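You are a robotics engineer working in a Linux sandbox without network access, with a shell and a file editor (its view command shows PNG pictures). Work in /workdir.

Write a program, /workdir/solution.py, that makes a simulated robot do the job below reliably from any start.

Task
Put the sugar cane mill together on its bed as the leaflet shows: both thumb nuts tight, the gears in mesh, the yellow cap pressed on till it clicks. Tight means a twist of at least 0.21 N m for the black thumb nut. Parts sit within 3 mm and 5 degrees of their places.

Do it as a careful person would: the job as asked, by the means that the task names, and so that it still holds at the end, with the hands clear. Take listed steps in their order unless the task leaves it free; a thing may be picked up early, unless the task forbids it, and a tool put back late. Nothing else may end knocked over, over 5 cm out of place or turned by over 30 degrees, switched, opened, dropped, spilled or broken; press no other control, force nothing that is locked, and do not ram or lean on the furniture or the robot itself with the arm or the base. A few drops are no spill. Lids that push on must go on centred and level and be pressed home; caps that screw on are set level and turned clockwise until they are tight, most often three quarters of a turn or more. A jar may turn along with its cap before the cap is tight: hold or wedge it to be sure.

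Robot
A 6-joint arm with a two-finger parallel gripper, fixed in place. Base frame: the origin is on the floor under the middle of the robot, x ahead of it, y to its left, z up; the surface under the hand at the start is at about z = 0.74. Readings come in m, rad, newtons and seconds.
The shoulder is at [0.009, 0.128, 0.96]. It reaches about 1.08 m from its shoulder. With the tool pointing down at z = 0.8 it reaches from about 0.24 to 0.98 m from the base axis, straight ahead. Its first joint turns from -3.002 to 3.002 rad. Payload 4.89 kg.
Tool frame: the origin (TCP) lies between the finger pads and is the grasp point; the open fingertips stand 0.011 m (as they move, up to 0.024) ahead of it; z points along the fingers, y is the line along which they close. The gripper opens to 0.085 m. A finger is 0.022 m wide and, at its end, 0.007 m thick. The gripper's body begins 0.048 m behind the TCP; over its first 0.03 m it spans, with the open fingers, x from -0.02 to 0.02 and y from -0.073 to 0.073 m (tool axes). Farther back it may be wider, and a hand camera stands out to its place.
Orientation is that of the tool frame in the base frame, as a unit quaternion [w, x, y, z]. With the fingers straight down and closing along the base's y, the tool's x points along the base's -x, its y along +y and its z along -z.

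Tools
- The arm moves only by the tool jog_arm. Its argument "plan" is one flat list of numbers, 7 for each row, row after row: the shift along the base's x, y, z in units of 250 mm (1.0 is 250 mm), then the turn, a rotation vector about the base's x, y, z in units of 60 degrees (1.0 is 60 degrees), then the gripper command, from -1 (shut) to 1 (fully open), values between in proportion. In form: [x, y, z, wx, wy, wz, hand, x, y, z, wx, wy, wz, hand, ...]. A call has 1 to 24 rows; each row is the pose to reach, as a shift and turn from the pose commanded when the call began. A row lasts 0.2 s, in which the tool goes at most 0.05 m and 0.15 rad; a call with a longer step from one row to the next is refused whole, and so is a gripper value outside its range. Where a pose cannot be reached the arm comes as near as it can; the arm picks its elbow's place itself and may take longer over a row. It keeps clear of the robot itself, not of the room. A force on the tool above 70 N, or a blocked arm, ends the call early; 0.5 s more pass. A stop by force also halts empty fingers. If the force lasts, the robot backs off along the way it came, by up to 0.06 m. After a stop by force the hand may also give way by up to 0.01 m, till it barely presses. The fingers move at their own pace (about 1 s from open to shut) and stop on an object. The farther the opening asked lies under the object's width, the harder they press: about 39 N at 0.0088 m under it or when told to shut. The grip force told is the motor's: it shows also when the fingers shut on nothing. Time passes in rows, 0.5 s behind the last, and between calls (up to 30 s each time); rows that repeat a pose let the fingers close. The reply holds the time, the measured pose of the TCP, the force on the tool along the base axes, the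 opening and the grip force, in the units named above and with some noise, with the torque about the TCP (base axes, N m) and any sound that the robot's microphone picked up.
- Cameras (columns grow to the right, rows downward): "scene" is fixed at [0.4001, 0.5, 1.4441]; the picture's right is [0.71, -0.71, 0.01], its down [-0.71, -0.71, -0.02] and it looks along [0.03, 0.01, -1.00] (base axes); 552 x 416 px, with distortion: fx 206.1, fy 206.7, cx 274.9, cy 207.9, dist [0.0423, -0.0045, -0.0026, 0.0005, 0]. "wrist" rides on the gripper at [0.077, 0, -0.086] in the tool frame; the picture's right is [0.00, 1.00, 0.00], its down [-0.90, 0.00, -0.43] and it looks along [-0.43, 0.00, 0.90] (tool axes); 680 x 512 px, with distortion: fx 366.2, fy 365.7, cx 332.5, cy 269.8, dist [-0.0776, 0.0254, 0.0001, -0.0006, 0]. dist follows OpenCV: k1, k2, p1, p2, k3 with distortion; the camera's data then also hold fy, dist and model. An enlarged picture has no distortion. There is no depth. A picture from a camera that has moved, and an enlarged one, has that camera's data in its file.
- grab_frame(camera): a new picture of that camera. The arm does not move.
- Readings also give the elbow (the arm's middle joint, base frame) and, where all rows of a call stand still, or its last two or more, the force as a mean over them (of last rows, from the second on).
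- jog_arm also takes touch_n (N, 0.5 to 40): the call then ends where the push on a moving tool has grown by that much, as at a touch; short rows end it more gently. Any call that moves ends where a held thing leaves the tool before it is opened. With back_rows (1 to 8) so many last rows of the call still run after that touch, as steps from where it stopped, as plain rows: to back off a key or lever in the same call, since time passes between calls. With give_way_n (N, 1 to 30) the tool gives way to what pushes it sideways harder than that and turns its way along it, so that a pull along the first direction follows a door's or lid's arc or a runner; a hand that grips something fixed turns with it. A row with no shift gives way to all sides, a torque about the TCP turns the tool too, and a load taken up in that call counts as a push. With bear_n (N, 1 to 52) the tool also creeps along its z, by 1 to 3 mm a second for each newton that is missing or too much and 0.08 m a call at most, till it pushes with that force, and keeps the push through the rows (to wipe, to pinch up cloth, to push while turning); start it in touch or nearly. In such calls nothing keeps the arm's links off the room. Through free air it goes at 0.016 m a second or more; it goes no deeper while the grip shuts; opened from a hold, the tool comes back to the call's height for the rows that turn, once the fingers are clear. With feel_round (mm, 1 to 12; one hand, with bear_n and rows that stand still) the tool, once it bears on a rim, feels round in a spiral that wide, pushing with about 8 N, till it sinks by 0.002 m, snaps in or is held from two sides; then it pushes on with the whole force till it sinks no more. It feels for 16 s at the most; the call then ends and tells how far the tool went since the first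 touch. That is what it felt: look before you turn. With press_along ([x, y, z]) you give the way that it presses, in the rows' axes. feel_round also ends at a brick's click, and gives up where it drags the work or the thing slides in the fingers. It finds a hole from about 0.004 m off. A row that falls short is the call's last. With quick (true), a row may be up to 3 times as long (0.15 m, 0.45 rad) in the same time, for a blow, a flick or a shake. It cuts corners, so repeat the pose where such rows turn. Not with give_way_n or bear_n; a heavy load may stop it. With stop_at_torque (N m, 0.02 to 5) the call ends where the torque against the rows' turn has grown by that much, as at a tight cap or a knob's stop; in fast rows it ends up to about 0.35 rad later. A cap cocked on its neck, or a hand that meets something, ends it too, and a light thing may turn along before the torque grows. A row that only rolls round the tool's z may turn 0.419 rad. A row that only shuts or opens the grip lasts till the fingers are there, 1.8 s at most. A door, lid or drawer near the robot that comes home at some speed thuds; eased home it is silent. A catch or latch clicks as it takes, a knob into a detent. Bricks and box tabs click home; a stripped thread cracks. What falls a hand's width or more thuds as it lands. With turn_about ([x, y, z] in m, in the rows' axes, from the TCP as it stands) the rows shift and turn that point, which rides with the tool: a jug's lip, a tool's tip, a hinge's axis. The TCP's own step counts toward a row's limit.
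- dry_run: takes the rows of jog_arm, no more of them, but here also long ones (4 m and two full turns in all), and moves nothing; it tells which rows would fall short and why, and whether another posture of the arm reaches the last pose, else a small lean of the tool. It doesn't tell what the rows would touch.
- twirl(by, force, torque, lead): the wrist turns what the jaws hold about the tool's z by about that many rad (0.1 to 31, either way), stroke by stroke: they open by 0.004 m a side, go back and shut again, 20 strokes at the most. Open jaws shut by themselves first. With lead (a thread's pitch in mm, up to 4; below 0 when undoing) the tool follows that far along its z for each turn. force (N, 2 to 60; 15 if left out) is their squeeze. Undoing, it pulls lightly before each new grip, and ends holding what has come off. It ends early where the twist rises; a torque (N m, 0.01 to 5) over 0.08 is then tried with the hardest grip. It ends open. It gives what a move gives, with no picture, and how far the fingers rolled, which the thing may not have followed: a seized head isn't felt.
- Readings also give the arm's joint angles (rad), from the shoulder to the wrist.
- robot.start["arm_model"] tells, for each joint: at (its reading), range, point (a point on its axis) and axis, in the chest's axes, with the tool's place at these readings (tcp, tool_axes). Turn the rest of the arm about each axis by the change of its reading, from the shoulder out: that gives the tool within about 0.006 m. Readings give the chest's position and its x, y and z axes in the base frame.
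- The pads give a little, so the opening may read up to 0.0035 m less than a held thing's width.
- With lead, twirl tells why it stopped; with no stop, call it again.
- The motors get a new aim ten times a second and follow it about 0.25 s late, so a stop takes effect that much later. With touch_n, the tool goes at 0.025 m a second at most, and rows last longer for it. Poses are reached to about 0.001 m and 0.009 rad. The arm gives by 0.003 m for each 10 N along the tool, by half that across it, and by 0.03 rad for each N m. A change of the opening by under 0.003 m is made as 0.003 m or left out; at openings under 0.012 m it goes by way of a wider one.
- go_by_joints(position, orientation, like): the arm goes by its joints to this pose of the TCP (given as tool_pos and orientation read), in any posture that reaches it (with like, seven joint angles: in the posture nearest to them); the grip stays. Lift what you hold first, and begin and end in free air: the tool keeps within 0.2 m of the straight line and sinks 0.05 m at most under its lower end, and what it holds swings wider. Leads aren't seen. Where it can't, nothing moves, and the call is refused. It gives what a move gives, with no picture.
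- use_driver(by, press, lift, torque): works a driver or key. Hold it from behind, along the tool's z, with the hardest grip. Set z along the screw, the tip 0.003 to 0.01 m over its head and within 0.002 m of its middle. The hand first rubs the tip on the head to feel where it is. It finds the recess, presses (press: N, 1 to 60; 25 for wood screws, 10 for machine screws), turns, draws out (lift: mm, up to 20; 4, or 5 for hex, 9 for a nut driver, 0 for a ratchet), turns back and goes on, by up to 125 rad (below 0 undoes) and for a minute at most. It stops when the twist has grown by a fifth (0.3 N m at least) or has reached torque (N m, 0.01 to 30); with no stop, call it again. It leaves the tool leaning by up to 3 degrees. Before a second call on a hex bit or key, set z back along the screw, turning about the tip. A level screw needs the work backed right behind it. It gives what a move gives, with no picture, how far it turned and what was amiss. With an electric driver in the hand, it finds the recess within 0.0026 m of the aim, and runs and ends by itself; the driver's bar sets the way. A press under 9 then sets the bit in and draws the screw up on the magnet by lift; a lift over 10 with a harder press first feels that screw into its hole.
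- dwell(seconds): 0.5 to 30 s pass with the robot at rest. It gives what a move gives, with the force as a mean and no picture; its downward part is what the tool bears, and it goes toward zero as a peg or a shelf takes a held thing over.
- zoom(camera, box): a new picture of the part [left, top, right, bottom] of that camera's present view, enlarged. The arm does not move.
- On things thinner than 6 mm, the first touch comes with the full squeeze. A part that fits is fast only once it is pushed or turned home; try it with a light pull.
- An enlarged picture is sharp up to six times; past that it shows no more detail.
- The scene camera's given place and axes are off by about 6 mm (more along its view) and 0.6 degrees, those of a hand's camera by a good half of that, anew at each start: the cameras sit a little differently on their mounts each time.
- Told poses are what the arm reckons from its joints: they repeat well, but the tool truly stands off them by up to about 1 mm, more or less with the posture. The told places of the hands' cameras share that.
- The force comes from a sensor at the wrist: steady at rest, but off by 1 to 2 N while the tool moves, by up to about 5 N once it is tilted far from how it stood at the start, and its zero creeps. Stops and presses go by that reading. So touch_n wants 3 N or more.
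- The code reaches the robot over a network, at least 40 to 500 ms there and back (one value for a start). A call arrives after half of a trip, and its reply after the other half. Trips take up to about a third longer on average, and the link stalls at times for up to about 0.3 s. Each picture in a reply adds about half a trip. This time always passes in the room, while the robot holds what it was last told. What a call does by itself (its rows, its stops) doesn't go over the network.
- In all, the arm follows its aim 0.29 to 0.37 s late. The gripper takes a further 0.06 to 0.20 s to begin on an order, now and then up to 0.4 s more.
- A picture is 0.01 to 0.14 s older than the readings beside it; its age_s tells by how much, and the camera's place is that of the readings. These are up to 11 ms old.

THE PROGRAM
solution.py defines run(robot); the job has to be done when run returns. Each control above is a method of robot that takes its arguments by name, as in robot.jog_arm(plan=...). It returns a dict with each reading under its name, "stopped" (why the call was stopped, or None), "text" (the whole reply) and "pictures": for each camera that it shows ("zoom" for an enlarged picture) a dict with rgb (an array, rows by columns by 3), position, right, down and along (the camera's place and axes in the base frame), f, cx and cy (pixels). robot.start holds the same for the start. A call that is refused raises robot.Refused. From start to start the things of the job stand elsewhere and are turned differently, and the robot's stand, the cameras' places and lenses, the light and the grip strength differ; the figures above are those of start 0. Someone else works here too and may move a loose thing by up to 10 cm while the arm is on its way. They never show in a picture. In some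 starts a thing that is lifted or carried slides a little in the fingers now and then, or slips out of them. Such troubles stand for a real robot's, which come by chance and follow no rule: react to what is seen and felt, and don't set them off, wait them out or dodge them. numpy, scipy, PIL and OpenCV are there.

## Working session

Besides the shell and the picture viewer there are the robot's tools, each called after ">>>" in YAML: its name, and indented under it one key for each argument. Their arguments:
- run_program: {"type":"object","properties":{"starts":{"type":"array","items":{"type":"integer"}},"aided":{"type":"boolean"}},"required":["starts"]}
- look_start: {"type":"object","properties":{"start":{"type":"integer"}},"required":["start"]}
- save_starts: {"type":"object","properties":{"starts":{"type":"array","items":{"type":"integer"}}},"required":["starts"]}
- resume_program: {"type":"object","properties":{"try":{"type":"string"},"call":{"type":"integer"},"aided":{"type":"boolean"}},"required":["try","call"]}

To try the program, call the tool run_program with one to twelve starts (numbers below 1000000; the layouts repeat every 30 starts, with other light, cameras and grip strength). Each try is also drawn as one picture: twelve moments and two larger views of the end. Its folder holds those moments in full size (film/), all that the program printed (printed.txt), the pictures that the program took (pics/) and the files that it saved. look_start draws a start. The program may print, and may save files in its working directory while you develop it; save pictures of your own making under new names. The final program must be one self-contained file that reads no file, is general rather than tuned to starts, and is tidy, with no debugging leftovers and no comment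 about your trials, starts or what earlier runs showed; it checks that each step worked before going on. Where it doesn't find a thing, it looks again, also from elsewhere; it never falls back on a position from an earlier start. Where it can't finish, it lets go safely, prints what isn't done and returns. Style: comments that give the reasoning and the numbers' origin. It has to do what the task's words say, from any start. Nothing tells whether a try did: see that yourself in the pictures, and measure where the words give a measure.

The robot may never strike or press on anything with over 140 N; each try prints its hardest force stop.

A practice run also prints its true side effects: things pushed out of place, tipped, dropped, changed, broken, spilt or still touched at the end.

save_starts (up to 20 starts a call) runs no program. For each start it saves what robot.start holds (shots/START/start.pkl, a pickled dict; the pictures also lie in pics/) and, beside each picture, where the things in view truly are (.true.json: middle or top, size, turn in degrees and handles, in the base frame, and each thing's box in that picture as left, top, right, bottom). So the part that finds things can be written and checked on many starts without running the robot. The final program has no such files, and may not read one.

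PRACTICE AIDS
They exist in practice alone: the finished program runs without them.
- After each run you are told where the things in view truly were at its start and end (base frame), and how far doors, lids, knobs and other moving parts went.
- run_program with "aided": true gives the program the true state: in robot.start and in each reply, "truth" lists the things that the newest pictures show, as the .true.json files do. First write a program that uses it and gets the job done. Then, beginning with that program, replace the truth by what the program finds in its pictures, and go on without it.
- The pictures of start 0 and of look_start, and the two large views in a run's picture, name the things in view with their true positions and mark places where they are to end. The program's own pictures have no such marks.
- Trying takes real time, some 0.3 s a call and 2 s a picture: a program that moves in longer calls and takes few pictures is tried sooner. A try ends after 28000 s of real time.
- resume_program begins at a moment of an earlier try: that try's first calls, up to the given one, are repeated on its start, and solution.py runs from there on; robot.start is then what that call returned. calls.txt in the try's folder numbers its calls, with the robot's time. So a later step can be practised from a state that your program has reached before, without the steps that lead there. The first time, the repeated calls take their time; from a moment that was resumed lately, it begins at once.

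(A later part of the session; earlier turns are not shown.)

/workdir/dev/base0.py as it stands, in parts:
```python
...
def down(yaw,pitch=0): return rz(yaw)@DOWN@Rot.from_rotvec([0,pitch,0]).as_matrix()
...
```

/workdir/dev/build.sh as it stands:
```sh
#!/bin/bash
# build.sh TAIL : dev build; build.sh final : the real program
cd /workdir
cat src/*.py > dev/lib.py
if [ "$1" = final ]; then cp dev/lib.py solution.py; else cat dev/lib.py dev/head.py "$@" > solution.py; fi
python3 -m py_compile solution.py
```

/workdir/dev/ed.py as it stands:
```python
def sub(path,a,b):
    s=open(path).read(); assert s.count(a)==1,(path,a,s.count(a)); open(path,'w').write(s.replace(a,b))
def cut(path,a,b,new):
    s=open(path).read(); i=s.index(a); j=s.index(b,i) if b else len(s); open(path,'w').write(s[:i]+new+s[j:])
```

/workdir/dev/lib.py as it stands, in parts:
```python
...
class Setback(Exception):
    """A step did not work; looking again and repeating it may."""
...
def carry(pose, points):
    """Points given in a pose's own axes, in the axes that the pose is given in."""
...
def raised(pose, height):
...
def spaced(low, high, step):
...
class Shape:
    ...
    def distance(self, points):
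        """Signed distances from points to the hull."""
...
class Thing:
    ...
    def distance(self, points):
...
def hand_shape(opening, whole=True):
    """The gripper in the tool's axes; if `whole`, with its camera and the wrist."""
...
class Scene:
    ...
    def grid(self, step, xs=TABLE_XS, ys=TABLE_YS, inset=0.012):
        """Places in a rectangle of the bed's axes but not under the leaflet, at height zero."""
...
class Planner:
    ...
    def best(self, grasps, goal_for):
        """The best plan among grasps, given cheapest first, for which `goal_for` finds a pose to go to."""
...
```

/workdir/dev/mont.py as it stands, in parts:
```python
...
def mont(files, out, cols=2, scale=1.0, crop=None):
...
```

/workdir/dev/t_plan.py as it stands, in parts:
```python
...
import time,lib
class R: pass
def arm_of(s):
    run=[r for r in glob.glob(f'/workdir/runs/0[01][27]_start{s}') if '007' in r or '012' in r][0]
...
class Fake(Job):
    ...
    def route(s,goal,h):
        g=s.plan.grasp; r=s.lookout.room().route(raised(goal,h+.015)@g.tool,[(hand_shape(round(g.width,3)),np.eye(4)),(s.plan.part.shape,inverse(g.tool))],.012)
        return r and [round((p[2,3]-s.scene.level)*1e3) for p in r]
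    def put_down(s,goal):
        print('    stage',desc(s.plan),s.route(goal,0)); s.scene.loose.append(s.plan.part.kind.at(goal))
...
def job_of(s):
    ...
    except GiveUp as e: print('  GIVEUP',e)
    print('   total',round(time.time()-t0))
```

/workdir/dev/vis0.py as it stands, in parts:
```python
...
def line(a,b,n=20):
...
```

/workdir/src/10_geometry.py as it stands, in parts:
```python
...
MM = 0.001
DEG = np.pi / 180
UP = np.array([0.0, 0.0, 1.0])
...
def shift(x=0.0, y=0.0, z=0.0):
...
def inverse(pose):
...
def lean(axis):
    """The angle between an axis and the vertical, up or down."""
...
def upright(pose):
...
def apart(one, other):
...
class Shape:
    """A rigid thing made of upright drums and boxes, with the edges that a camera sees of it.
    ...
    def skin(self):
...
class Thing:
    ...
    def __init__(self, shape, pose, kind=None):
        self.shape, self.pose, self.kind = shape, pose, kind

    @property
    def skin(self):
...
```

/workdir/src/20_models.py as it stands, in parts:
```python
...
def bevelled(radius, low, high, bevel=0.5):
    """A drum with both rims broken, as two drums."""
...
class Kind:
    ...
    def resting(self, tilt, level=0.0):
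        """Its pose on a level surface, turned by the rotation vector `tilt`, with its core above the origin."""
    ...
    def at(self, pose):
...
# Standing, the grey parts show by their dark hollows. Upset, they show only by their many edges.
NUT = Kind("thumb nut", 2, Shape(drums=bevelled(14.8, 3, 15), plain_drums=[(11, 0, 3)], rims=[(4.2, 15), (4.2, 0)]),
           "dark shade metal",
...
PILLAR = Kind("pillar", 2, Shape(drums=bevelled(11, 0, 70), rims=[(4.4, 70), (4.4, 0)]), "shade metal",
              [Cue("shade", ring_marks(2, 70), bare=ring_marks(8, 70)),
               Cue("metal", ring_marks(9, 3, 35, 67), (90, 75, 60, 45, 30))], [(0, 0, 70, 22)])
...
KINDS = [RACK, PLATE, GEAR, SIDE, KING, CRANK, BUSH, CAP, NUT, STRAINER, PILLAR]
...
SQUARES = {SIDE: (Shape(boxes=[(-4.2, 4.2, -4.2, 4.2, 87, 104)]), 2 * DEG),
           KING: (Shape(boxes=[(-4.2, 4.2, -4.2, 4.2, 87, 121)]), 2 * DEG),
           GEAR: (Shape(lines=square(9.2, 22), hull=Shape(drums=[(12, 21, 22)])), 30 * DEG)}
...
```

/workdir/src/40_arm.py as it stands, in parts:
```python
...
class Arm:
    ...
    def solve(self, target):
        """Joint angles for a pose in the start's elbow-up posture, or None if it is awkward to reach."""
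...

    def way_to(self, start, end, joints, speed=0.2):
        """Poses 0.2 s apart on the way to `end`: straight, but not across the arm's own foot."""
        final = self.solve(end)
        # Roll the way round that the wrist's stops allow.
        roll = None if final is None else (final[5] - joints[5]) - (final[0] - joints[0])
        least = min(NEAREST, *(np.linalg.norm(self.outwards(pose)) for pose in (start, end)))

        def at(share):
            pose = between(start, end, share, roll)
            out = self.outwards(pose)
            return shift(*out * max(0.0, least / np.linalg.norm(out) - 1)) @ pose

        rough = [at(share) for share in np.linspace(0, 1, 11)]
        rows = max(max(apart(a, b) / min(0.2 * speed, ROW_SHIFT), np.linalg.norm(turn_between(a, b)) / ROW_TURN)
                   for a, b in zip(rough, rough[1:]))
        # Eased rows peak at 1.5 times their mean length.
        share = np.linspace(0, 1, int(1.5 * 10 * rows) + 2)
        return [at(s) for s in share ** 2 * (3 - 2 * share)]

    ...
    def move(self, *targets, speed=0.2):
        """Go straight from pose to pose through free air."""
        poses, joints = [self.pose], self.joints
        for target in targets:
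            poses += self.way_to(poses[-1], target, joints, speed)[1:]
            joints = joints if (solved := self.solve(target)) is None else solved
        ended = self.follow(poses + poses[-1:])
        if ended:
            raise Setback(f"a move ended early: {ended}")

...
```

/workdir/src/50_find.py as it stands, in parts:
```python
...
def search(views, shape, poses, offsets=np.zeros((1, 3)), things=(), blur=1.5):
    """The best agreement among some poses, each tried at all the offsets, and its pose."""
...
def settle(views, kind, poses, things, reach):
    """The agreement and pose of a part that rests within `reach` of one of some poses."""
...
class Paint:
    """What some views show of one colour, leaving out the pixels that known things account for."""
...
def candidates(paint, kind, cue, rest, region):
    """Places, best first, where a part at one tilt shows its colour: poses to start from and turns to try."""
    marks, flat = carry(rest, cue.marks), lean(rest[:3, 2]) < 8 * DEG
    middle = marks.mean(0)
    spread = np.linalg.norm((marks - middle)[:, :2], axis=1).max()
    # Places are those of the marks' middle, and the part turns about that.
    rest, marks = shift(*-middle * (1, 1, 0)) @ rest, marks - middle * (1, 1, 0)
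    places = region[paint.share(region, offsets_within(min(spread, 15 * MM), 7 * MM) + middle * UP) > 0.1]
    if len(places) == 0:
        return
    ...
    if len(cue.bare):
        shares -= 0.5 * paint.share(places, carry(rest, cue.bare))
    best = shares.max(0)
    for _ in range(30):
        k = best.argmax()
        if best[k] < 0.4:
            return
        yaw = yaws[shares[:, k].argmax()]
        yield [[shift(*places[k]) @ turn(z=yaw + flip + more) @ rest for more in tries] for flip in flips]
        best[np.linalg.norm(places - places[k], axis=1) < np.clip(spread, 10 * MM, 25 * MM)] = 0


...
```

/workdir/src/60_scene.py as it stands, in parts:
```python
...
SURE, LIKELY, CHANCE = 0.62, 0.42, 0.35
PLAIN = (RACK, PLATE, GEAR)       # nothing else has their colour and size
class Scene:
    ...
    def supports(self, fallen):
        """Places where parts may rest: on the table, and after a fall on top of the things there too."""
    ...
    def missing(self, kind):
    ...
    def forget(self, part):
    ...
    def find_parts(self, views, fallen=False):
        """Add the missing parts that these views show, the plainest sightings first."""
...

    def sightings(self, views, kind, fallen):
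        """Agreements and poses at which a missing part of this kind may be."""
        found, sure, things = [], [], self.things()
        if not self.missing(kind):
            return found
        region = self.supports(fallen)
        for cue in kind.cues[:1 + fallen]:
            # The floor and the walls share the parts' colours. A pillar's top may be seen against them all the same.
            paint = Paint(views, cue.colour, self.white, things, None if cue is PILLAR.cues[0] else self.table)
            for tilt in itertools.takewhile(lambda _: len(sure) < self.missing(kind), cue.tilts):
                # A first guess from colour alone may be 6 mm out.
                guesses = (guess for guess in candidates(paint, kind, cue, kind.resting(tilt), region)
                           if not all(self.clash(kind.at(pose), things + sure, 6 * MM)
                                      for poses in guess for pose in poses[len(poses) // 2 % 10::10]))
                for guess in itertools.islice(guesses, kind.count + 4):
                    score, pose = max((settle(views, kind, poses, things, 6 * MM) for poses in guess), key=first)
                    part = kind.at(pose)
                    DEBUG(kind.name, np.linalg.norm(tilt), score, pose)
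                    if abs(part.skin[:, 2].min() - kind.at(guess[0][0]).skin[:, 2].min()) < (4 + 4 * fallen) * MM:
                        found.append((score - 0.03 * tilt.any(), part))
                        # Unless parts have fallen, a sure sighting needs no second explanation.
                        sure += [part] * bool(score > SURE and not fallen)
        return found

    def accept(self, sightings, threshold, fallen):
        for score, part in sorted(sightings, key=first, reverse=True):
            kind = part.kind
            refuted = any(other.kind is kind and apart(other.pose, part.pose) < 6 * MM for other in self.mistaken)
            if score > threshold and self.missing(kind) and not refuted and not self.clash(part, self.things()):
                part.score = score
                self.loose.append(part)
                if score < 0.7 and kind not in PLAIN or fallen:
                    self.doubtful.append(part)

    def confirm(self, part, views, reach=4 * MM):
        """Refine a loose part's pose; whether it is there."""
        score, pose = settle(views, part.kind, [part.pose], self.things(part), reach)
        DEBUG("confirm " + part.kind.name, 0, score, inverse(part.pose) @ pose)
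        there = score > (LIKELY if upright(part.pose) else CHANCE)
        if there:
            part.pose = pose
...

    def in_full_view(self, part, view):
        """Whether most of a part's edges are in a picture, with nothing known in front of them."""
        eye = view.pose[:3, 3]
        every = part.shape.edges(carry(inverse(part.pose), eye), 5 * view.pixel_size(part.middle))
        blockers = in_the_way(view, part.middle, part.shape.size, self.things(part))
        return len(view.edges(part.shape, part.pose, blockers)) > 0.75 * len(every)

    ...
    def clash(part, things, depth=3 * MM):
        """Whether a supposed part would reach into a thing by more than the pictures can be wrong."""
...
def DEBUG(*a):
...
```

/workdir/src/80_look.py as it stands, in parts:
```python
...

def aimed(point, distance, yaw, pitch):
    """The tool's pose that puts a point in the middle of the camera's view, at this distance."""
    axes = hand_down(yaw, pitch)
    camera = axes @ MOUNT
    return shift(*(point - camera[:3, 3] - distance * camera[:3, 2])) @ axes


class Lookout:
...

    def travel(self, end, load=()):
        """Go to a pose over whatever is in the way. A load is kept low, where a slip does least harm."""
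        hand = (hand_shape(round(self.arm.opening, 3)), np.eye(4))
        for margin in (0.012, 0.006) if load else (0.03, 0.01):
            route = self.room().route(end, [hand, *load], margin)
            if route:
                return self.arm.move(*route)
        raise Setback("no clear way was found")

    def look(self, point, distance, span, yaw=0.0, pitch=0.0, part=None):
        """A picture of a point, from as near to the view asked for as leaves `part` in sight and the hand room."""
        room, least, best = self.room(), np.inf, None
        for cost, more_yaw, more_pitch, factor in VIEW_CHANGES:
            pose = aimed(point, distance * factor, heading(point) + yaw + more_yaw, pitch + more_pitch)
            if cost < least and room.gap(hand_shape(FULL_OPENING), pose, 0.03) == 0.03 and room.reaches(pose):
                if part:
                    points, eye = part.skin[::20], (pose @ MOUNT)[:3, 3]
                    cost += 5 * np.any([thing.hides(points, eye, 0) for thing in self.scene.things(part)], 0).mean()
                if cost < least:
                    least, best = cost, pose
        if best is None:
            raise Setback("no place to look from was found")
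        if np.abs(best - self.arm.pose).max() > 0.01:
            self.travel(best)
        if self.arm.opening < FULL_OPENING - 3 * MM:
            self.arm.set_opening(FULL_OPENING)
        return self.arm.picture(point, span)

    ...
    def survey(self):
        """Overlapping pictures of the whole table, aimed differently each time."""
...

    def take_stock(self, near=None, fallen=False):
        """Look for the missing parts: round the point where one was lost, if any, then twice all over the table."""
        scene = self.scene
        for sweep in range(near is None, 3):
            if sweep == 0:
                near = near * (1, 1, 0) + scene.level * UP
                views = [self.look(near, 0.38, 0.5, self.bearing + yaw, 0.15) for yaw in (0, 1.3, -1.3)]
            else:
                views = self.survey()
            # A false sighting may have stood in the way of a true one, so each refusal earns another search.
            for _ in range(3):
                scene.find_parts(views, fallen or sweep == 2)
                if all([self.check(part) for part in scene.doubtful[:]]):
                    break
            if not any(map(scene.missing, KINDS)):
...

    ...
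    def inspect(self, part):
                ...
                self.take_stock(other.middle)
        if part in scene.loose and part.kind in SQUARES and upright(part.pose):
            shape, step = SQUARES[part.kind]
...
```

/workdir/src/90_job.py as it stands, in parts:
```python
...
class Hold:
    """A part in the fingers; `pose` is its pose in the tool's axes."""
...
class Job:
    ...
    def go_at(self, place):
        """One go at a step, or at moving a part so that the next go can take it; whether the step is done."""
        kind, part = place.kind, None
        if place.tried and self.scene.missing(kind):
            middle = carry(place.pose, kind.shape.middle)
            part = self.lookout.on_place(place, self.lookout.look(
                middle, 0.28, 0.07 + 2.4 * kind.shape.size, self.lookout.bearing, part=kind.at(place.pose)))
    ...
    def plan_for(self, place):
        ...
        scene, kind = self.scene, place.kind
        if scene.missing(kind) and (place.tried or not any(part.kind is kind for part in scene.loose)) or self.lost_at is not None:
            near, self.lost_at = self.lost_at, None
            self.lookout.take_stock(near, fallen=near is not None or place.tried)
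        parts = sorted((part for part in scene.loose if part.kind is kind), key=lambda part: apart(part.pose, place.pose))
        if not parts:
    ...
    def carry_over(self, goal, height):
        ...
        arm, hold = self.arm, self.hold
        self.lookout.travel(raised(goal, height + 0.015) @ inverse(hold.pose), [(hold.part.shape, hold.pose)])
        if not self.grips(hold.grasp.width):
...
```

View /tmp/a.png

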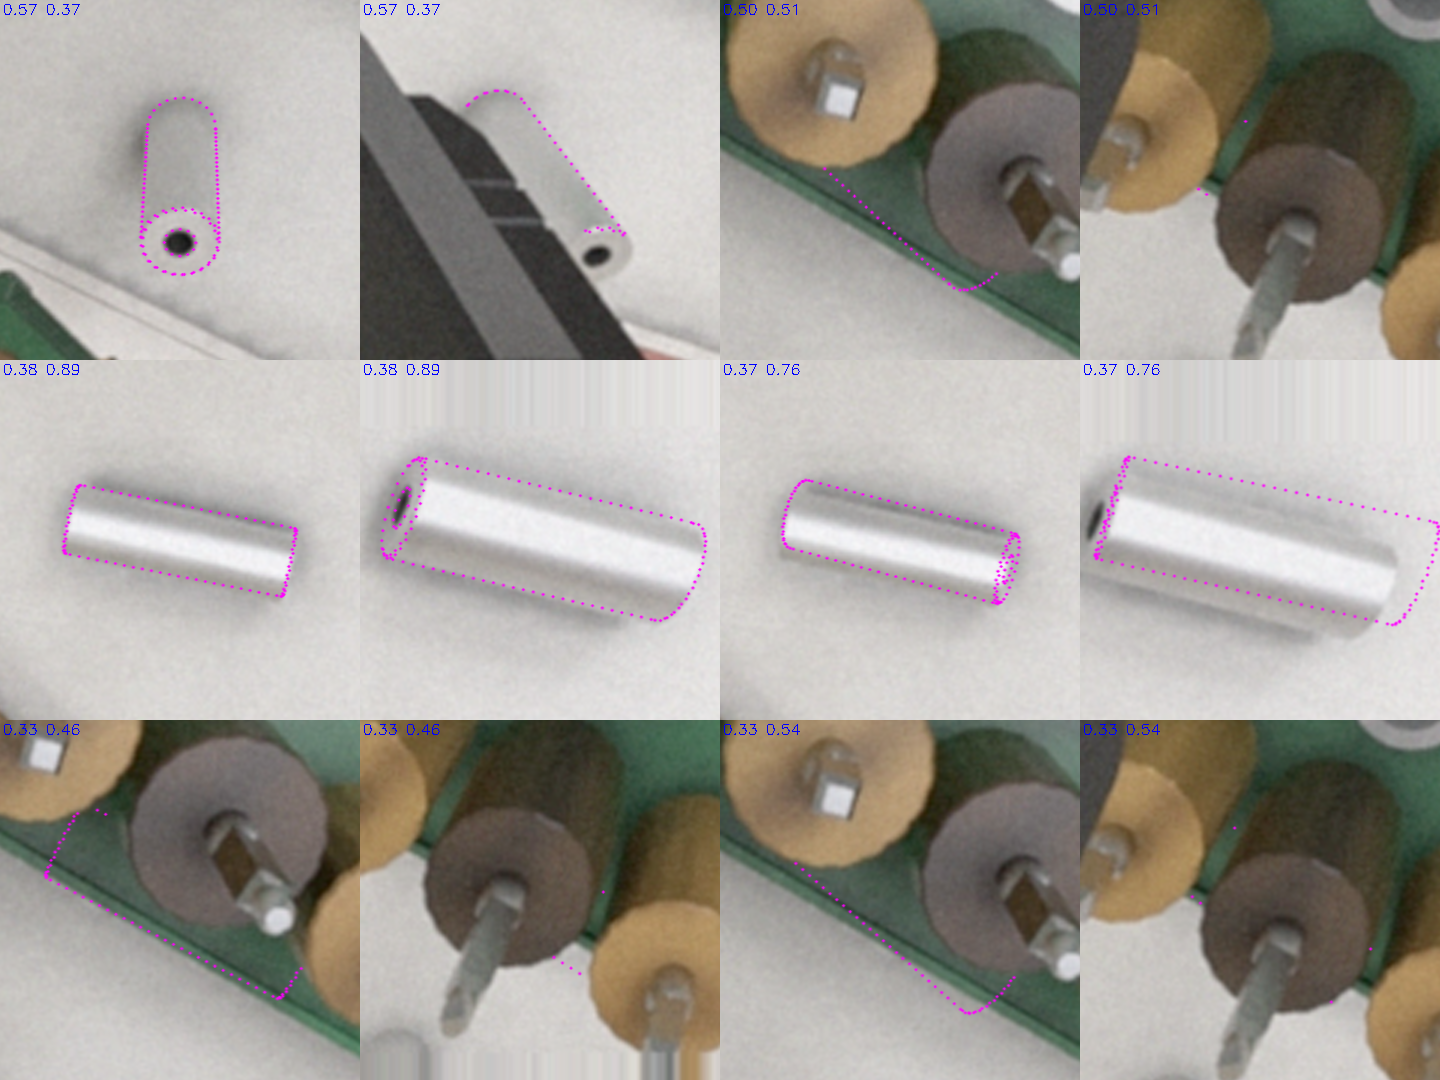

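```bash
cd /workdir/dev && python3 - <<'EOF'
from ed import *
# candidates yield their colour share
sub('../src/50_find.py','''    """Places, best first, where a part at one tilt shows its colour: poses to start from and turns to try."""''',
'''    """Places, best first, where a part at one tilt shows its colour: how fully, and the poses to try from each end."""''')
sub('../src/50_find.py','''        yield [[shift(*places[k])''','''        yield best[k], [[shift(*places[k])''')
cut('../src/60_scene.py','    def sightings(self','    def in_full_view','''    def sightings(self, views, kind, fallen):
        """Agreements and poses at which a missing part of this kind may be."""
        found, sure, things = [], [], self.things()
        if not self.missing(kind):
            return found
        region = self.supports(fallen)
        for cue in kind.cues[:1 + fallen]:
            # The floor and the walls share the parts' colours. A pillar's top may be seen against them all the same.
            paint = Paint(views, cue.colour, self.white, things, None if cue is PILLAR.cues[0] else self.table)
            for tilt in itertools.takewhile(lambda _: len(sure) < self.missing(kind), cue.tilts):
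                # A first guess from colour alone may be 6 mm out.
                guesses = ((share, ends) for share, ends in candidates(paint, kind, cue, kind.resting(tilt), region)
                           if not all(self.clash(kind.at(pose), things + sure, 6 * MM)
                                      for poses in ends for pose in poses[len(poses) // 2 % 10::10]))
                for share, ends in itertools.islice(guesses, 3 if fallen else kind.count + 4):
                    score, pose = max((settle(views, kind, poses, things, 6 * MM) for poses in ends), key=first)
                    part = kind.at(pose)
                    DEBUG(kind.name, np.linalg.norm(tilt), score, pose)
                    if abs(part.skin[:, 2].min() - kind.at(ends[0][0]).skin[:, 2].min()) < (4 + 4 * fallen) * MM:
                        # A lying pillar's outline is faint, so its colour has to count too.
                        credit = 0.3 * (share - 0.55) * (cue is PILLAR.cues[1]) - 0.03 * tilt.any()
                        found.append((score + credit, part))
                        # Unless parts have fallen, a sure sighting needs no second explanation.
                        sure += [part] * bool(score > SURE and not fallen)
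        return found

    def accept(self, sightings, threshold, fallen):
        for score, part in sorted(sightings, key=first, reverse=True):
            kind = part.kind
            refuted = any(other.kind is kind and apart(other.pose, part.pose) < 6 * MM for other in self.mistaken)
            if score > threshold and self.missing(kind) and not refuted and not self.clash(part, self.things()):
                part.score = score
                part.tumbled = fallen
                self.loose.append(part)
                if score < 0.7 and kind not in PLAIN or fallen:
                    self.doubtful.append(part)

    def confirm(self, part, views, reach=4 * MM):
        """Refine a loose part's pose; whether it is there."""
        score, pose = settle(views, part.kind, [part.pose], self.things(part), reach)
        DEBUG("confirm " + part.kind.name, 0, score, inverse(part.pose) @ pose)
        there = score > (LIKELY if upright(part.pose) else CHANCE)
        if there:
            part.pose = pose
        return there

    def study(self, part, views):
        """Work out afresh how a part lies, from close views all round it; whether it is there."""
        self.loose.remove(part)
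        things = self.things()
        score, pose = settle(views, part.kind, [part.pose], things, 6 * MM)
        options = [(score - 0.03 * (not upright(pose)), part.kind.at(pose)), *self.sightings(views, part.kind, True)]
        self.loose.append(part)
        options = [(score, other.pose) for score, other in options if score > CHANCE and not self.clash(other, things)
                   and np.linalg.norm(other.middle - part.middle) < 0.02 + part.shape.size]
        DEBUG("confirm study " + str(sorted([(round(float(s), 2), round(np.arccos(p[2, 2] * .99999) / DEG)) for s, p in options])[::-1][:6]), 0, score, inverse(part.pose) @ pose)
        if options:
            part.pose, part.tumbled = max(options, key=first)[1], False
        return bool(options)

    def moved(self, views, but=None):
        """The loose parts that these views should show and do not."""
        sights = {part: [view for view in views if self.in_full_view(part, view)] for part in self.loose}
        return [part for part, seen in sights.items() if part is not but and seen and not self.confirm(part, seen)]

''')
sub('../src/10_geometry.py','''        self.shape, self.pose, self.kind = shape, pose, kind
''','''        self.shape, self.pose, self.kind = shape, pose, kind
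        self.tumbled = False        # whether it may have come to rest any way up since it was last studied
''')
cut('../src/80_look.py','    def take_stock','        if part in scene.loose and part.kind in SQUARES','''    def take_stock(self, near=None):
        """Look for the missing parts: round the point where one was lost, if any, then twice all over the table."""
        scene = self.scene
        for sweep in range(near is None, 3):
            if sweep == 0:
                near = near * (1, 1, 0) + scene.level * UP
                views = [self.look(near, 0.38, 0.5, self.bearing + yaw, 0.15) for yaw in ALL_ROUND]
                # What fell may have knocked something else.
                for part in scene.moved(views):
                    self.check(part)
            else:
                views = self.survey()
            # A false sighting may have stood in the way of a true one, so each refusal earns another search.
            for _ in range(3):
                scene.find_parts(views, near is not None or sweep == 2)
                if all([self.check(part) for part in scene.doubtful[:]]):
                    break
            if not any(map(scene.missing, KINDS)):
                return

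    def check(self, part):
        """Measure a loose part from near by; if it is not there, forget it."""
        def view(yaw):
            return self.look(part.middle, 0.28, 0.07 + 2.4 * part.shape.size, self.bearing + yaw, part=part)

        scene = self.scene
        if part.tumbled:
            there = scene.study(part, [view(yaw) for yaw in ALL_ROUND])
        elif lean(part.pose[:3, 2]) > 8 * DEG:
            # One view cannot tell how high a part that lies or leans is propped up.
            there = scene.confirm(part, [view(yaw) for yaw in (0, 1.4)], 0.012)
        else:
            there = any(scene.confirm(part, [view(yaw)], 0.012) for yaw in (0, 1.4))
        if not there:
            scene.forget(part)
        elif part in scene.doubtful:
            scene.doubtful.remove(part)
        return there

    def inspect(self, part):
        """Measure a part and what stands round it, any of which may have been moved; whether it is there."""
        scene = self.scene
        for other in scene.moved([self.look(part.middle, 0.28, 0.36, self.bearing, part=part)], part) + [part]:
            if other in scene.loose and not self.check(other):
                self.take_stock(other.middle)
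''')
sub('../src/80_look.py','''

def aimed(''','''ALL_ROUND = (2.1, 0, -2.1)


def aimed(''')
sub('../src/20_models.py','Shape(drums=bevelled(14.8, 3, 15), plain_drums=[(11, 0, 3)], rims','Shape(drums=[(11, 0, 3), *bevelled(14.8, 3, 15)], rims')
EOF
grep -n "take_stock" ../src/*.py
```

```text
../src/80_look.py:92:        self.take_stock()
../src/80_look.py:107:    def take_stock(self, near=None):
../src/80_look.py:151:                self.take_stock(other.middle)
../src/90_job.py:141:            self.lookout.take_stock(near, fallen=near is not None or place.tried)
```

```bash
cd /workdir/dev && python3 - <<'EOF'
from ed import *
sub('../src/10_geometry.py','''        self.tumbled = False        # whether it may have come to rest any way up since it was last studied
''','')
sub('../src/60_scene.py','''                part.tumbled = fallen
''','')
sub('../src/60_scene.py','''            part.pose, part.tumbled = max(options, key=first)[1], False
''','''            part.pose = max(options, key=first)[1]
''')
cut('../src/80_look.py','            for _ in range(3):\n                scene.find_parts','        if not there:','''            for _ in range(3):
                fallen = near is not None or sweep == 2
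                scene.find_parts(views, fallen)
                if all([self.check(part, fallen) for part in scene.doubtful[:]]):
                    break
            if not any(map(scene.missing, KINDS)):
                return

    def check(self, part, fallen=False):
        """Measure a loose part from near by; if it is not there, forget it."""
        def view(yaw):
            return self.look(part.middle, 0.28, 0.07 + 2.4 * part.shape.size, self.bearing + yaw, part=part)

        scene = self.scene
        # One view cannot tell which way up a fallen part is, nor how high it is propped.
        if fallen or not upright(part.pose):
            there = scene.study(part, [view(yaw) for yaw in ALL_ROUND])
        else:
            there = any(scene.confirm(part, [view(yaw)], 0.012) for yaw in (0, 1.4))
''')
cut('../src/90_job.py','        if scene.missing(kind) and (place.tried or not any','        parts = sorted(','''        lost_at, self.lost_at = self.lost_at, None
        if lost_at is not None or place.tried and scene.missing(kind):
            self.lookout.take_stock(place.pose[:3, 3] if lost_at is None else lost_at)
        elif not any(part.kind is kind for part in scene.loose):
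            self.lookout.take_stock()
''')
sub('../src/90_job.py','''        kind, part = place.kind, None
''','''        kind, part = place.kind, None
        # A part that slipped out close to its place may have dropped onto it.
        place.tried |= self.lost_at is not None and np.linalg.norm((self.lost_at - place.pose[:3, 3])[:2]) < 0.03
''')
EOF
sed -n 60,100p ../src/70_plan.py
```

```text
        if lean(tool[:3, 2]) > 3 * DEG and gap > 0:
            way_in = (tool @ shift(z=-depth) for depth in spaced(0, back, 0.015)[1:])
            gap = min(gap, self.along(hand, way_in), self.overhead(hand, hover))
        return gap

    def higher(self, pose):
        """A pose 12 mm up, and drawn in if the arm would not reach it otherwise; or None."""
        inwards = -self.arm.outwards(pose) / np.linalg.norm(self.arm.outwards(pose))
        poses = (shift(*inwards * length * MM) @ raised(pose, 12 * MM) for length in (0, 3, 6, 9))
        return next((pose for pose in poses if self.arm.solve(pose) is not None), None)

    def route(self, end, load, margin):
        """Up, across and down to `end`, no higher than `load` (shapes at poses in the tool) needs; or None."""
        def crowded(pose, margin):
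            return any(min(self.gap(shape, pose @ held, margin), self.above_table(shape, pose @ held)) < margin
                       for shape, held in load)

        climbs = [[self.arm.pose], [end]]
        while max(map(len, climbs)) < 32:
            way = self.arm.way_to(climbs[0][-1], climbs[1][-1], self.arm.joints, speed=0.1)
            blocked = next((k for k, pose in enumerate(way) if crowded(pose, margin)), None)
            if blocked is None:
                blocked = next((k for k in range(1, len(way) - 1, 3) if not self.reaches(way[k])), None)
            if blocked is None:
                # Of a climb's plumb stretch only the ends matter.
                up, down = ([pose for pose, above in zip(climb, climb[1:]) if (above - pose)[:2, 3].any()] + climb[-1:]
                            for climb in climbs)
                return [pose for pose in up + down[::-1] if pose is not self.arm.pose and pose is not end] + [end]
            # Raise the end that is nearer to the obstacle, or the lower one if it is midway.
            share = blocked / (len(way) - 1)
            for k in sorted((0, 1), key=lambda k: abs(k - share) + 5 * climbs[k][-1][2, 3] * (0.15 < share < 0.85)):
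                pose = self.higher(climbs[k][-1])
                if pose is not None and not ((pose - climbs[k][0])[:2, 3].any() and crowded(pose, TIGHT)):
                    climbs[k].append(pose)
                    break
            else:
                break
        return None


class Grasp:
```

```bash
cd /workdir/dev && python3 - <<'EOF'
from ed import *
sub('../src/40_arm.py','''    def way_to(self, start, end, joints, speed=0.2):
        """Poses 0.2 s apart on the way to `end`: straight, but not across the arm's own foot."""
        final = self.solve(end)
''','''    def way_to(self, start, end, speed):
        """Poses 0.2 s apart on the way to `end`: straight, but not across the arm's own foot."""
        joints, final = self.solve(start), self.solve(end)
        joints = self.joints if joints is None else joints
''')
sub('../src/40_arm.py','''        poses, joints = [self.pose], self.joints
        for target in targets:
            poses += self.way_to(poses[-1], target, joints, speed)[1:]
            joints = joints if (solved := self.solve(target)) is None else solved
''','''        poses = [self.pose]
        for target in targets:
            poses += self.way_to(poses[-1], target, speed)[1:]
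''')
cut('../src/70_plan.py','    def route(self, end','        def crowded','''    def route(self, start, end, load, margin):
        """The poses up and the poses down of a way to `end`, no higher than `load` needs; or None.

        A load is a list of shapes and their poses in the tool's axes.
        """
''')
sub('../src/70_plan.py','climbs = [[self.arm.pose], [end]]','climbs = [[start], [end]]')
sub('../src/70_plan.py','self.arm.way_to(climbs[0][-1], climbs[1][-1], self.arm.joints, speed=0.1)','self.arm.way_to(climbs[0][-1], climbs[1][-1], 0.1)')
sub('../src/70_plan.py','''                up, down = ([pose for pose, above in zip(climb, climb[1:]) if (above - pose)[:2, 3].any()] + climb[-1:]
                            for climb in climbs)
                return [pose for pose in up + down[::-1] if pose is not self.arm.pose and pose is not end] + [end]
''','''                up, down = ([pose for k, pose in enumerate(climb)
                             if k in (0, len(climb) - 1) or (climb[k + 1] - pose)[:2, 3].any()] for climb in climbs)
                return up[1:], down[::-1]
''')
cut('../src/80_look.py','    def travel(self','    def look(self','''    def travel(self, end, hold=None):
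        """Go to a pose over whatever is in the way. A held part is kept low, where a slip does least harm."""
        room, start = self.room(), self.arm.pose
        load = [(hand_shape(round(self.arm.opening, 3)), np.eye(4))] + ([(hold.part.shape, hold.pose)] if hold else [])
        for margin in (0.012, 0.006) if hold else (0.03, 0.01):
            for stop in self.detours(end, hold) if hold else ():
                before = room.route(start, stop, load, margin)
                after = before and room.route(before[1][0], end, load, margin)
                if after:
                    return self.arm.move(*before[0], before[1][0], *after[0], *after[1])
            route = room.route(start, end, load, margin)
            if route:
                return self.arm.move(*route[0], *route[1])
        raise Setback("no clear way was found")

    def detours(self, end, hold):
        """Low poses to go by, so that a part travels over bare table and crosses as little of the mill as it can."""
        scene, part = self.scene, hold.part.kind.at(end @ hold.pose)
        here, there = (point * (1, 1, 0) for point in (hold.thing.middle, part.middle))
        stops = scene.grid(0.04, inset=0.07)
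        # Nearer to the bed than this, the hand could not stay low.
        stops = np.vstack([here, stops[scene.bed.distance(stops + scene.bed.pose[2, 3] * UP) > 0.09]])

        def harm(point):
            """Each stop's way from a point, counting 3 times over loose things and 9 times over the bed."""
            ways = (point + spaced(0, 1, 0.04)[:, None, None] * (stops - point)).reshape(-1, 3)
            weights = 1 + sum((8 if thing is scene.bed else 2)
                              * (thing.distance(ways + (scene.level + 0.02) * UP) < min(part.shape.size, 0.04) + 0.01)
                              for thing in [scene.bed, *scene.loose])
            return weights.reshape(-1, len(stops)).mean(0) * np.linalg.norm(stops - point, axis=1)

        # The last stretch is high up, which counts double. A corner has to be worth 5 cm.
        harms = harm(here) + 2 * harm(there) + 0.05 * (np.arange(len(stops)) > 0)
        height = scene.level + 0.015 - part.skin[:, 2].min()
        poses = (shift(*(stops[k] - there) + height * UP) @ end for k in np.argsort(harms) if harms[k] < harms[0])
        return itertools.islice((pose for pose in poses if self.arm.solve(pose) is not None), 3)

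''')
sub('../src/90_job.py','''self.lookout.travel(raised(goal, height + 0.015) @ inverse(hold.pose), [(hold.part.shape, hold.pose)])''','''self.lookout.travel(raised(goal, height + 0.015) @ inverse(hold.pose), hold)''')
sub('t_plan.py','''        g=s.plan.grasp; r=s.lookout.room().route(raised(goal,h+.015)@g.tool,[(hand_shape(round(g.width,3)),np.eye(4)),(s.plan.part.shape,inverse(g.tool))],.012)
        return r and [round((p[2,3]-s.scene.level)*1e3) for p in r]
''','''        g=s.plan.grasp; s.arm.opening=g.width; hold=Hold.__new__(Hold); hold.arm,hold.part,hold.grasp,hold.pose=s.arm,s.plan.part,g,inverse(g.tool); out=[]
        s.arm.move=lambda *p:out.extend(p); t=time.time()
        try: s.lookout.travel(raised(goal,h+.015)@g.tool,hold)
        except Setback: return None
        PATHS.append((s.plan.part.kind.name,time.time()-t,[carry(inverse(s.scene.bed.pose)@p@hold.pose,[hold.part.shape.middle,(0,0,0)]) for p in [s.arm.pose]+out]))
        return [round((p[2,3]-s.scene.level)*1e3) for p in out]
''')
sub('t_plan.py','class R: pass','class R: pass\nPATHS=[]')
sub('t_plan.py','''    print('   total',round(time.time()-t0))''','''    print('   total',round(time.time()-t0),'routing',round(sum(p[1] for p in PATHS)))
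    im=np.full((700,1300,3),255,np.uint8); px=lambda p:(int(650+p[0]*1e3),int(380-p[1]*1e3))
    B=J.scene.bed.pose
    for th in job_of(s).scene.things():
        for q in carry(inverse(B),th.skin[::3]): cv2.circle(im,px(q),1,(200,200,200),-1)
    for i,(n,t,P) in enumerate(PATHS):
        col=tuple(int(c) for c in np.random.RandomState(i).randint(0,200,3))
        for a,b in zip(P,P[1:]): cv2.line(im,px(a[0]),px(b[0]),col,1,cv2.LINE_AA)
        last=None
        for a,b in zip(P,P[1:]+[P[0]]):
            if np.linalg.norm((a[0]-b[0])[:2])>.01: cv2.putText(im,(n[:4] if last is None else '')+f' {a[1][2]*1e3+34:.0f}',px(a[0]),0,.4,col,1); last=a
    cv2.imwrite(f'/tmp/p{s}.png',im); PATHS.clear()''')
EOF
./build.sh dev/tail_trace.py; cp scenes_bak/scene_19.pkl . ; export OMP_NUM_THREADS=1; (timeout 560 python3 -u t_plan.py 0 3 > /tmp/f1.txt 2>&1 & timeout 560 python3 -u t_plan.py 4 17 > /tmp/f2.txt 2>&1; wait); cat /tmp/f1.txt /tmp/f2.txt
```

```text
== start 0
    stage side roller worth 4.6 lean 7->40 w 46 slide 0 [95, 71, 71]
    stage crank worth 5.2 lean 0->0 w 16 slide 50 [100, 55, 43]
    stage king roller worth 5.3 lean 20->20 w 46 slide 0 [133, 112, 100]
    stage side roller worth 5.8 lean 10->10 w 46 slide 0 [130, 108, 96]
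    stage thumb nut worth 5.3 lean 20->20 w 30 slide 0 [52, 43, 43]
   total 33 routing 15
== start 3
   total 16 routing 13
== start 4
    stage crank worth -2.8 lean 30->30 w 22 slide 135 DRAG
    stage cap worth 6.0 lean 0->0 w 22 slide 0 [147, 90, 42]
    stage crank worth 5.5 lean 10->10 w 16 slide 0 [136, 55, 43]
    stage king roller worth 2.7 lean 50->40 w 46 slide 0 [62, 85]
    stage side roller worth 5.8 lean 10->10 w 46 slide 0 [93, 96, 96]
    stage pillar worth 5.3 lean 20->20 w 22 slide 0 [94, 73, 61]
    stage pillar worth 5.8 lean 10->10 w 22 slide 0 [95, 86, 98, 62]
    stage top plate worth 4.5 lean 30->30 w 44 slide 0 [88, 90, 66, 42]
   total 41 routing 12
== start 17
    stage bush worth 5.8 lean 10->10 w 28 slide 0 [51, 42, 42]
    stage side roller worth 5.8 lean 10->10 w 46 slide 0 [109, 76, 76]
    fit pillar worth 5.7 lean 0->0 w 22 slide 25 [185, 238, 226]
   total 14 routing 8
```

```bash
cd /workdir/dev && python3 -c "
from util import *
mont([cv2.imread(f'/tmp/p{s}.png')[100:,100:-100] for s in (3,17)],'/tmp/a.png',1,1.2)"
```

```text
(no output)
```

View /tmp/a.png

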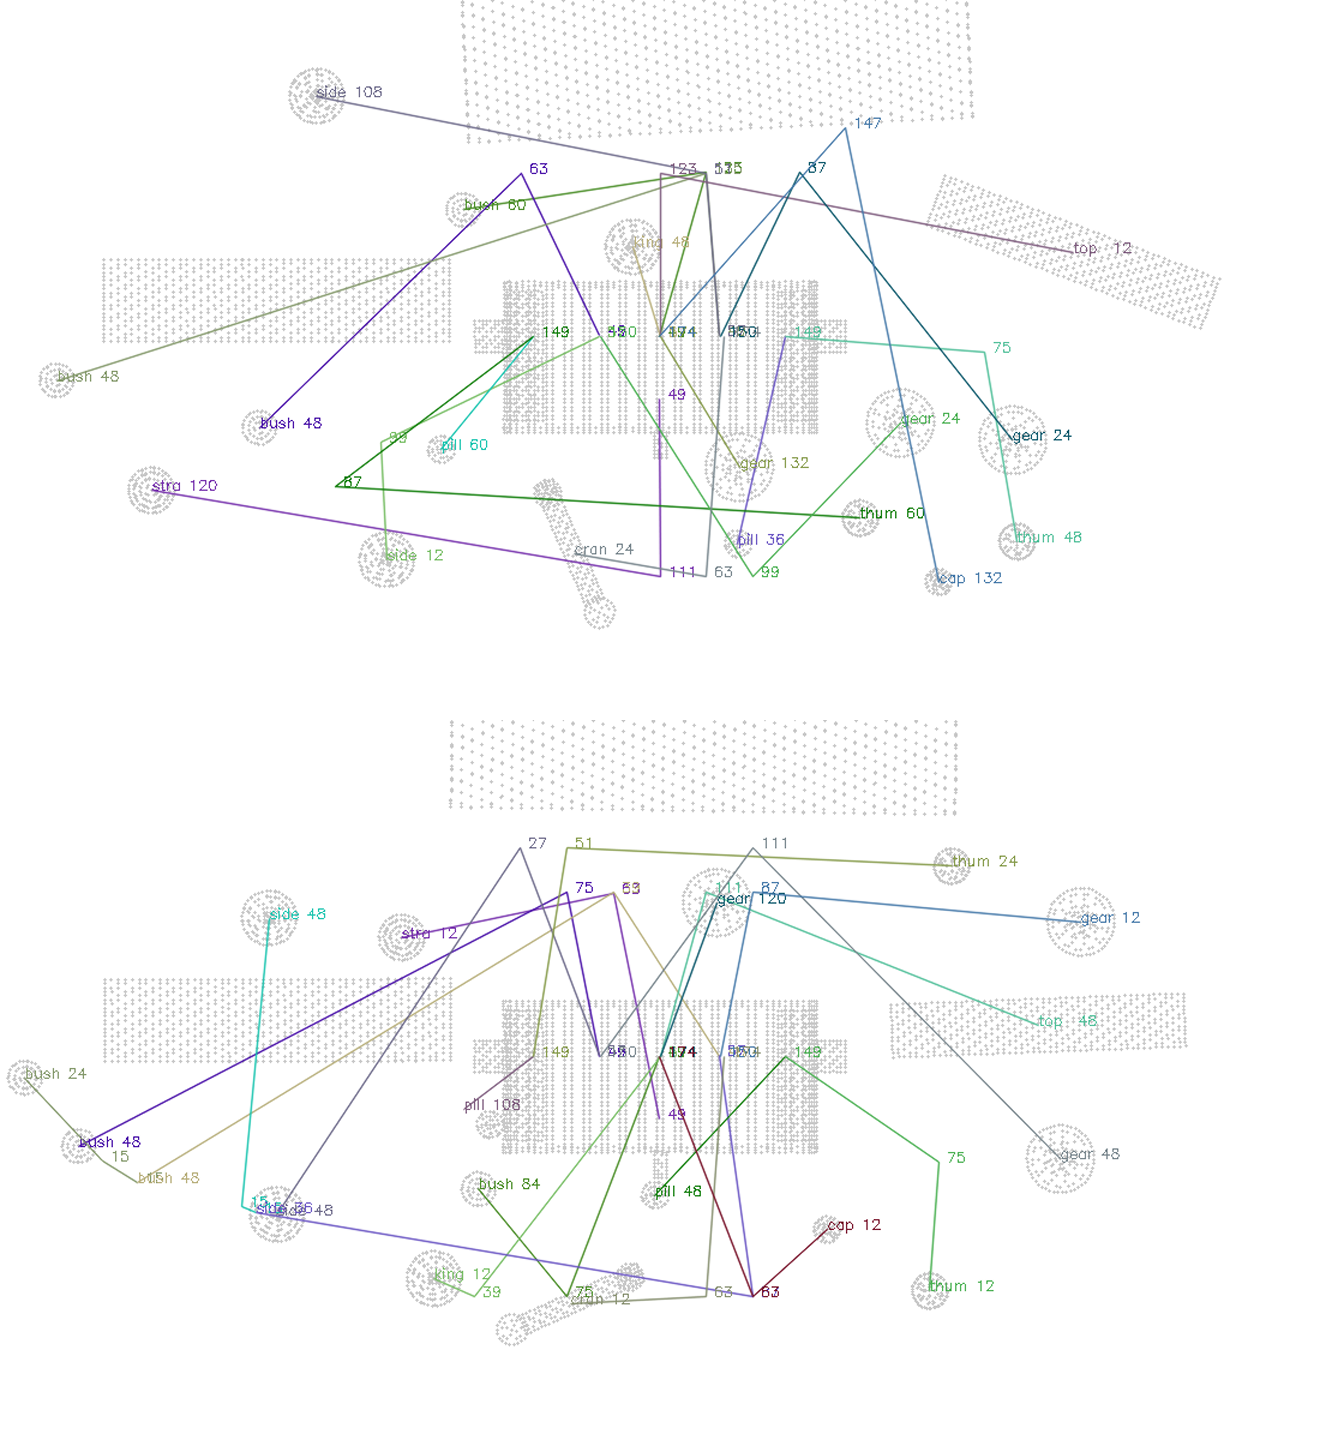

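```bash
cd /workdir/dev && python3 - <<'EOF'
from ed import *
cut('../src/80_look.py','    def travel(self','    def look(self','''    def travel(self, end, hold=None):
        """Go to a pose over whatever is in the way; with a part, by the route where a slip does least harm."""
        room, start = self.room(), self.arm.pose
        load = [(hand_shape(round(self.arm.opening, 3)), np.eye(4))] + ([(hold.part.shape, hold.pose)] if hold else [])
        for margin in (0.012, 0.006) if hold else (0.03, 0.01):
            routes = [room.route(start, end, load, margin)]
            for stop in self.stops(end, hold) if hold else ():
                if before := room.route(start, stop, load, margin):
                    # There is no need to come down at the stop.
                    after = room.route(before[1][0], end, load, margin)
                    routes.append(after and (before[0] + before[1][:1] + after[0], after[1]))
            routes = [up + down for up, down in filter(None, routes)]
            if routes:
                return self.arm.move(*min(routes, key=lambda route: self.harm([start, *route], hold) if hold else 0))
        raise Setback("no clear way was found")

    def stops(self, end, hold):
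        """Low poses round the bed, a hand's width off it, that are not far out of a held part's way."""
        scene, part, here = self.scene, hold.part.kind.at(end @ hold.pose), hold.thing.middle
        x = carry(inverse(scene.bed.pose), part.middle)[0]
        for stop in [(x, -0.15), (x, 0.11), (-0.21, -0.12), (0.21, -0.12), (-0.21, 0.08), (0.21, 0.08)]:
            stop = carry(scene.bed.pose, (*stop, 0))
            legs = np.linalg.norm([(stop - here)[:2], (stop - part.middle)[:2], (part.middle - here)[:2]], axis=1)
            pose = shift(*(stop - part.middle)[:2], scene.level + 0.015 - part.skin[:, 2].min()) @ end
            if legs[0] + legs[1] < legs[2] + 0.15 and legs.min() > 0.05 and self.arm.solve(pose) is not None:
                yield pose

    def harm(self, poses, hold):
        """A route's length, counting more where the part is high, over loose things and above all over the mill."""
        scene, shape = self.scene, hold.part.shape
        corners = [carry(pose @ hold.pose, shape.middle) for pose in poses]
        points = np.vstack([np.linspace(a, b, 20) for a, b in zip(corners, corners[1:])])
        under = points * (1, 1, 0) + (scene.level + 0.02) * UP
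        weights = 1 + sum((4 if thing is scene.bed else 1) * (thing.distance(under) < 0.025)
                          for thing in [scene.bed, *scene.loose])
        return (weights * (points[:, 2] - scene.level + 0.02))[1:] @ np.linalg.norm(np.diff(points, axis=0), axis=1)

''')
EOF
./build.sh dev/tail_trace.py; export OMP_NUM_THREADS=1; (timeout 560 python3 -u t_plan.py 3 > /tmp/f1.txt 2>&1 & timeout 560 python3 -u t_plan.py 17 > /tmp/f2.txt 2>&1; wait); cat /tmp/f1.txt /tmp/f2.txt; python3 -c "
from util import *
mont([cv2.imread(f'/tmp/p{s}.png')[100:,100:-100] for s in (3,17)],'/tmp/a.png',1,1.2)"
```

```text
== start 3
   total 37 routing 34
== start 17
    stage bush worth 5.8 lean 10->10 w 28 slide 0 [51, 42]
    stage side roller worth 5.8 lean 10->10 w 46 slide 0 [109, 76]
    fit pillar worth 5.7 lean 0->0 w 22 slide 25 [185, 238, 226]
   total 51 routing 43
```

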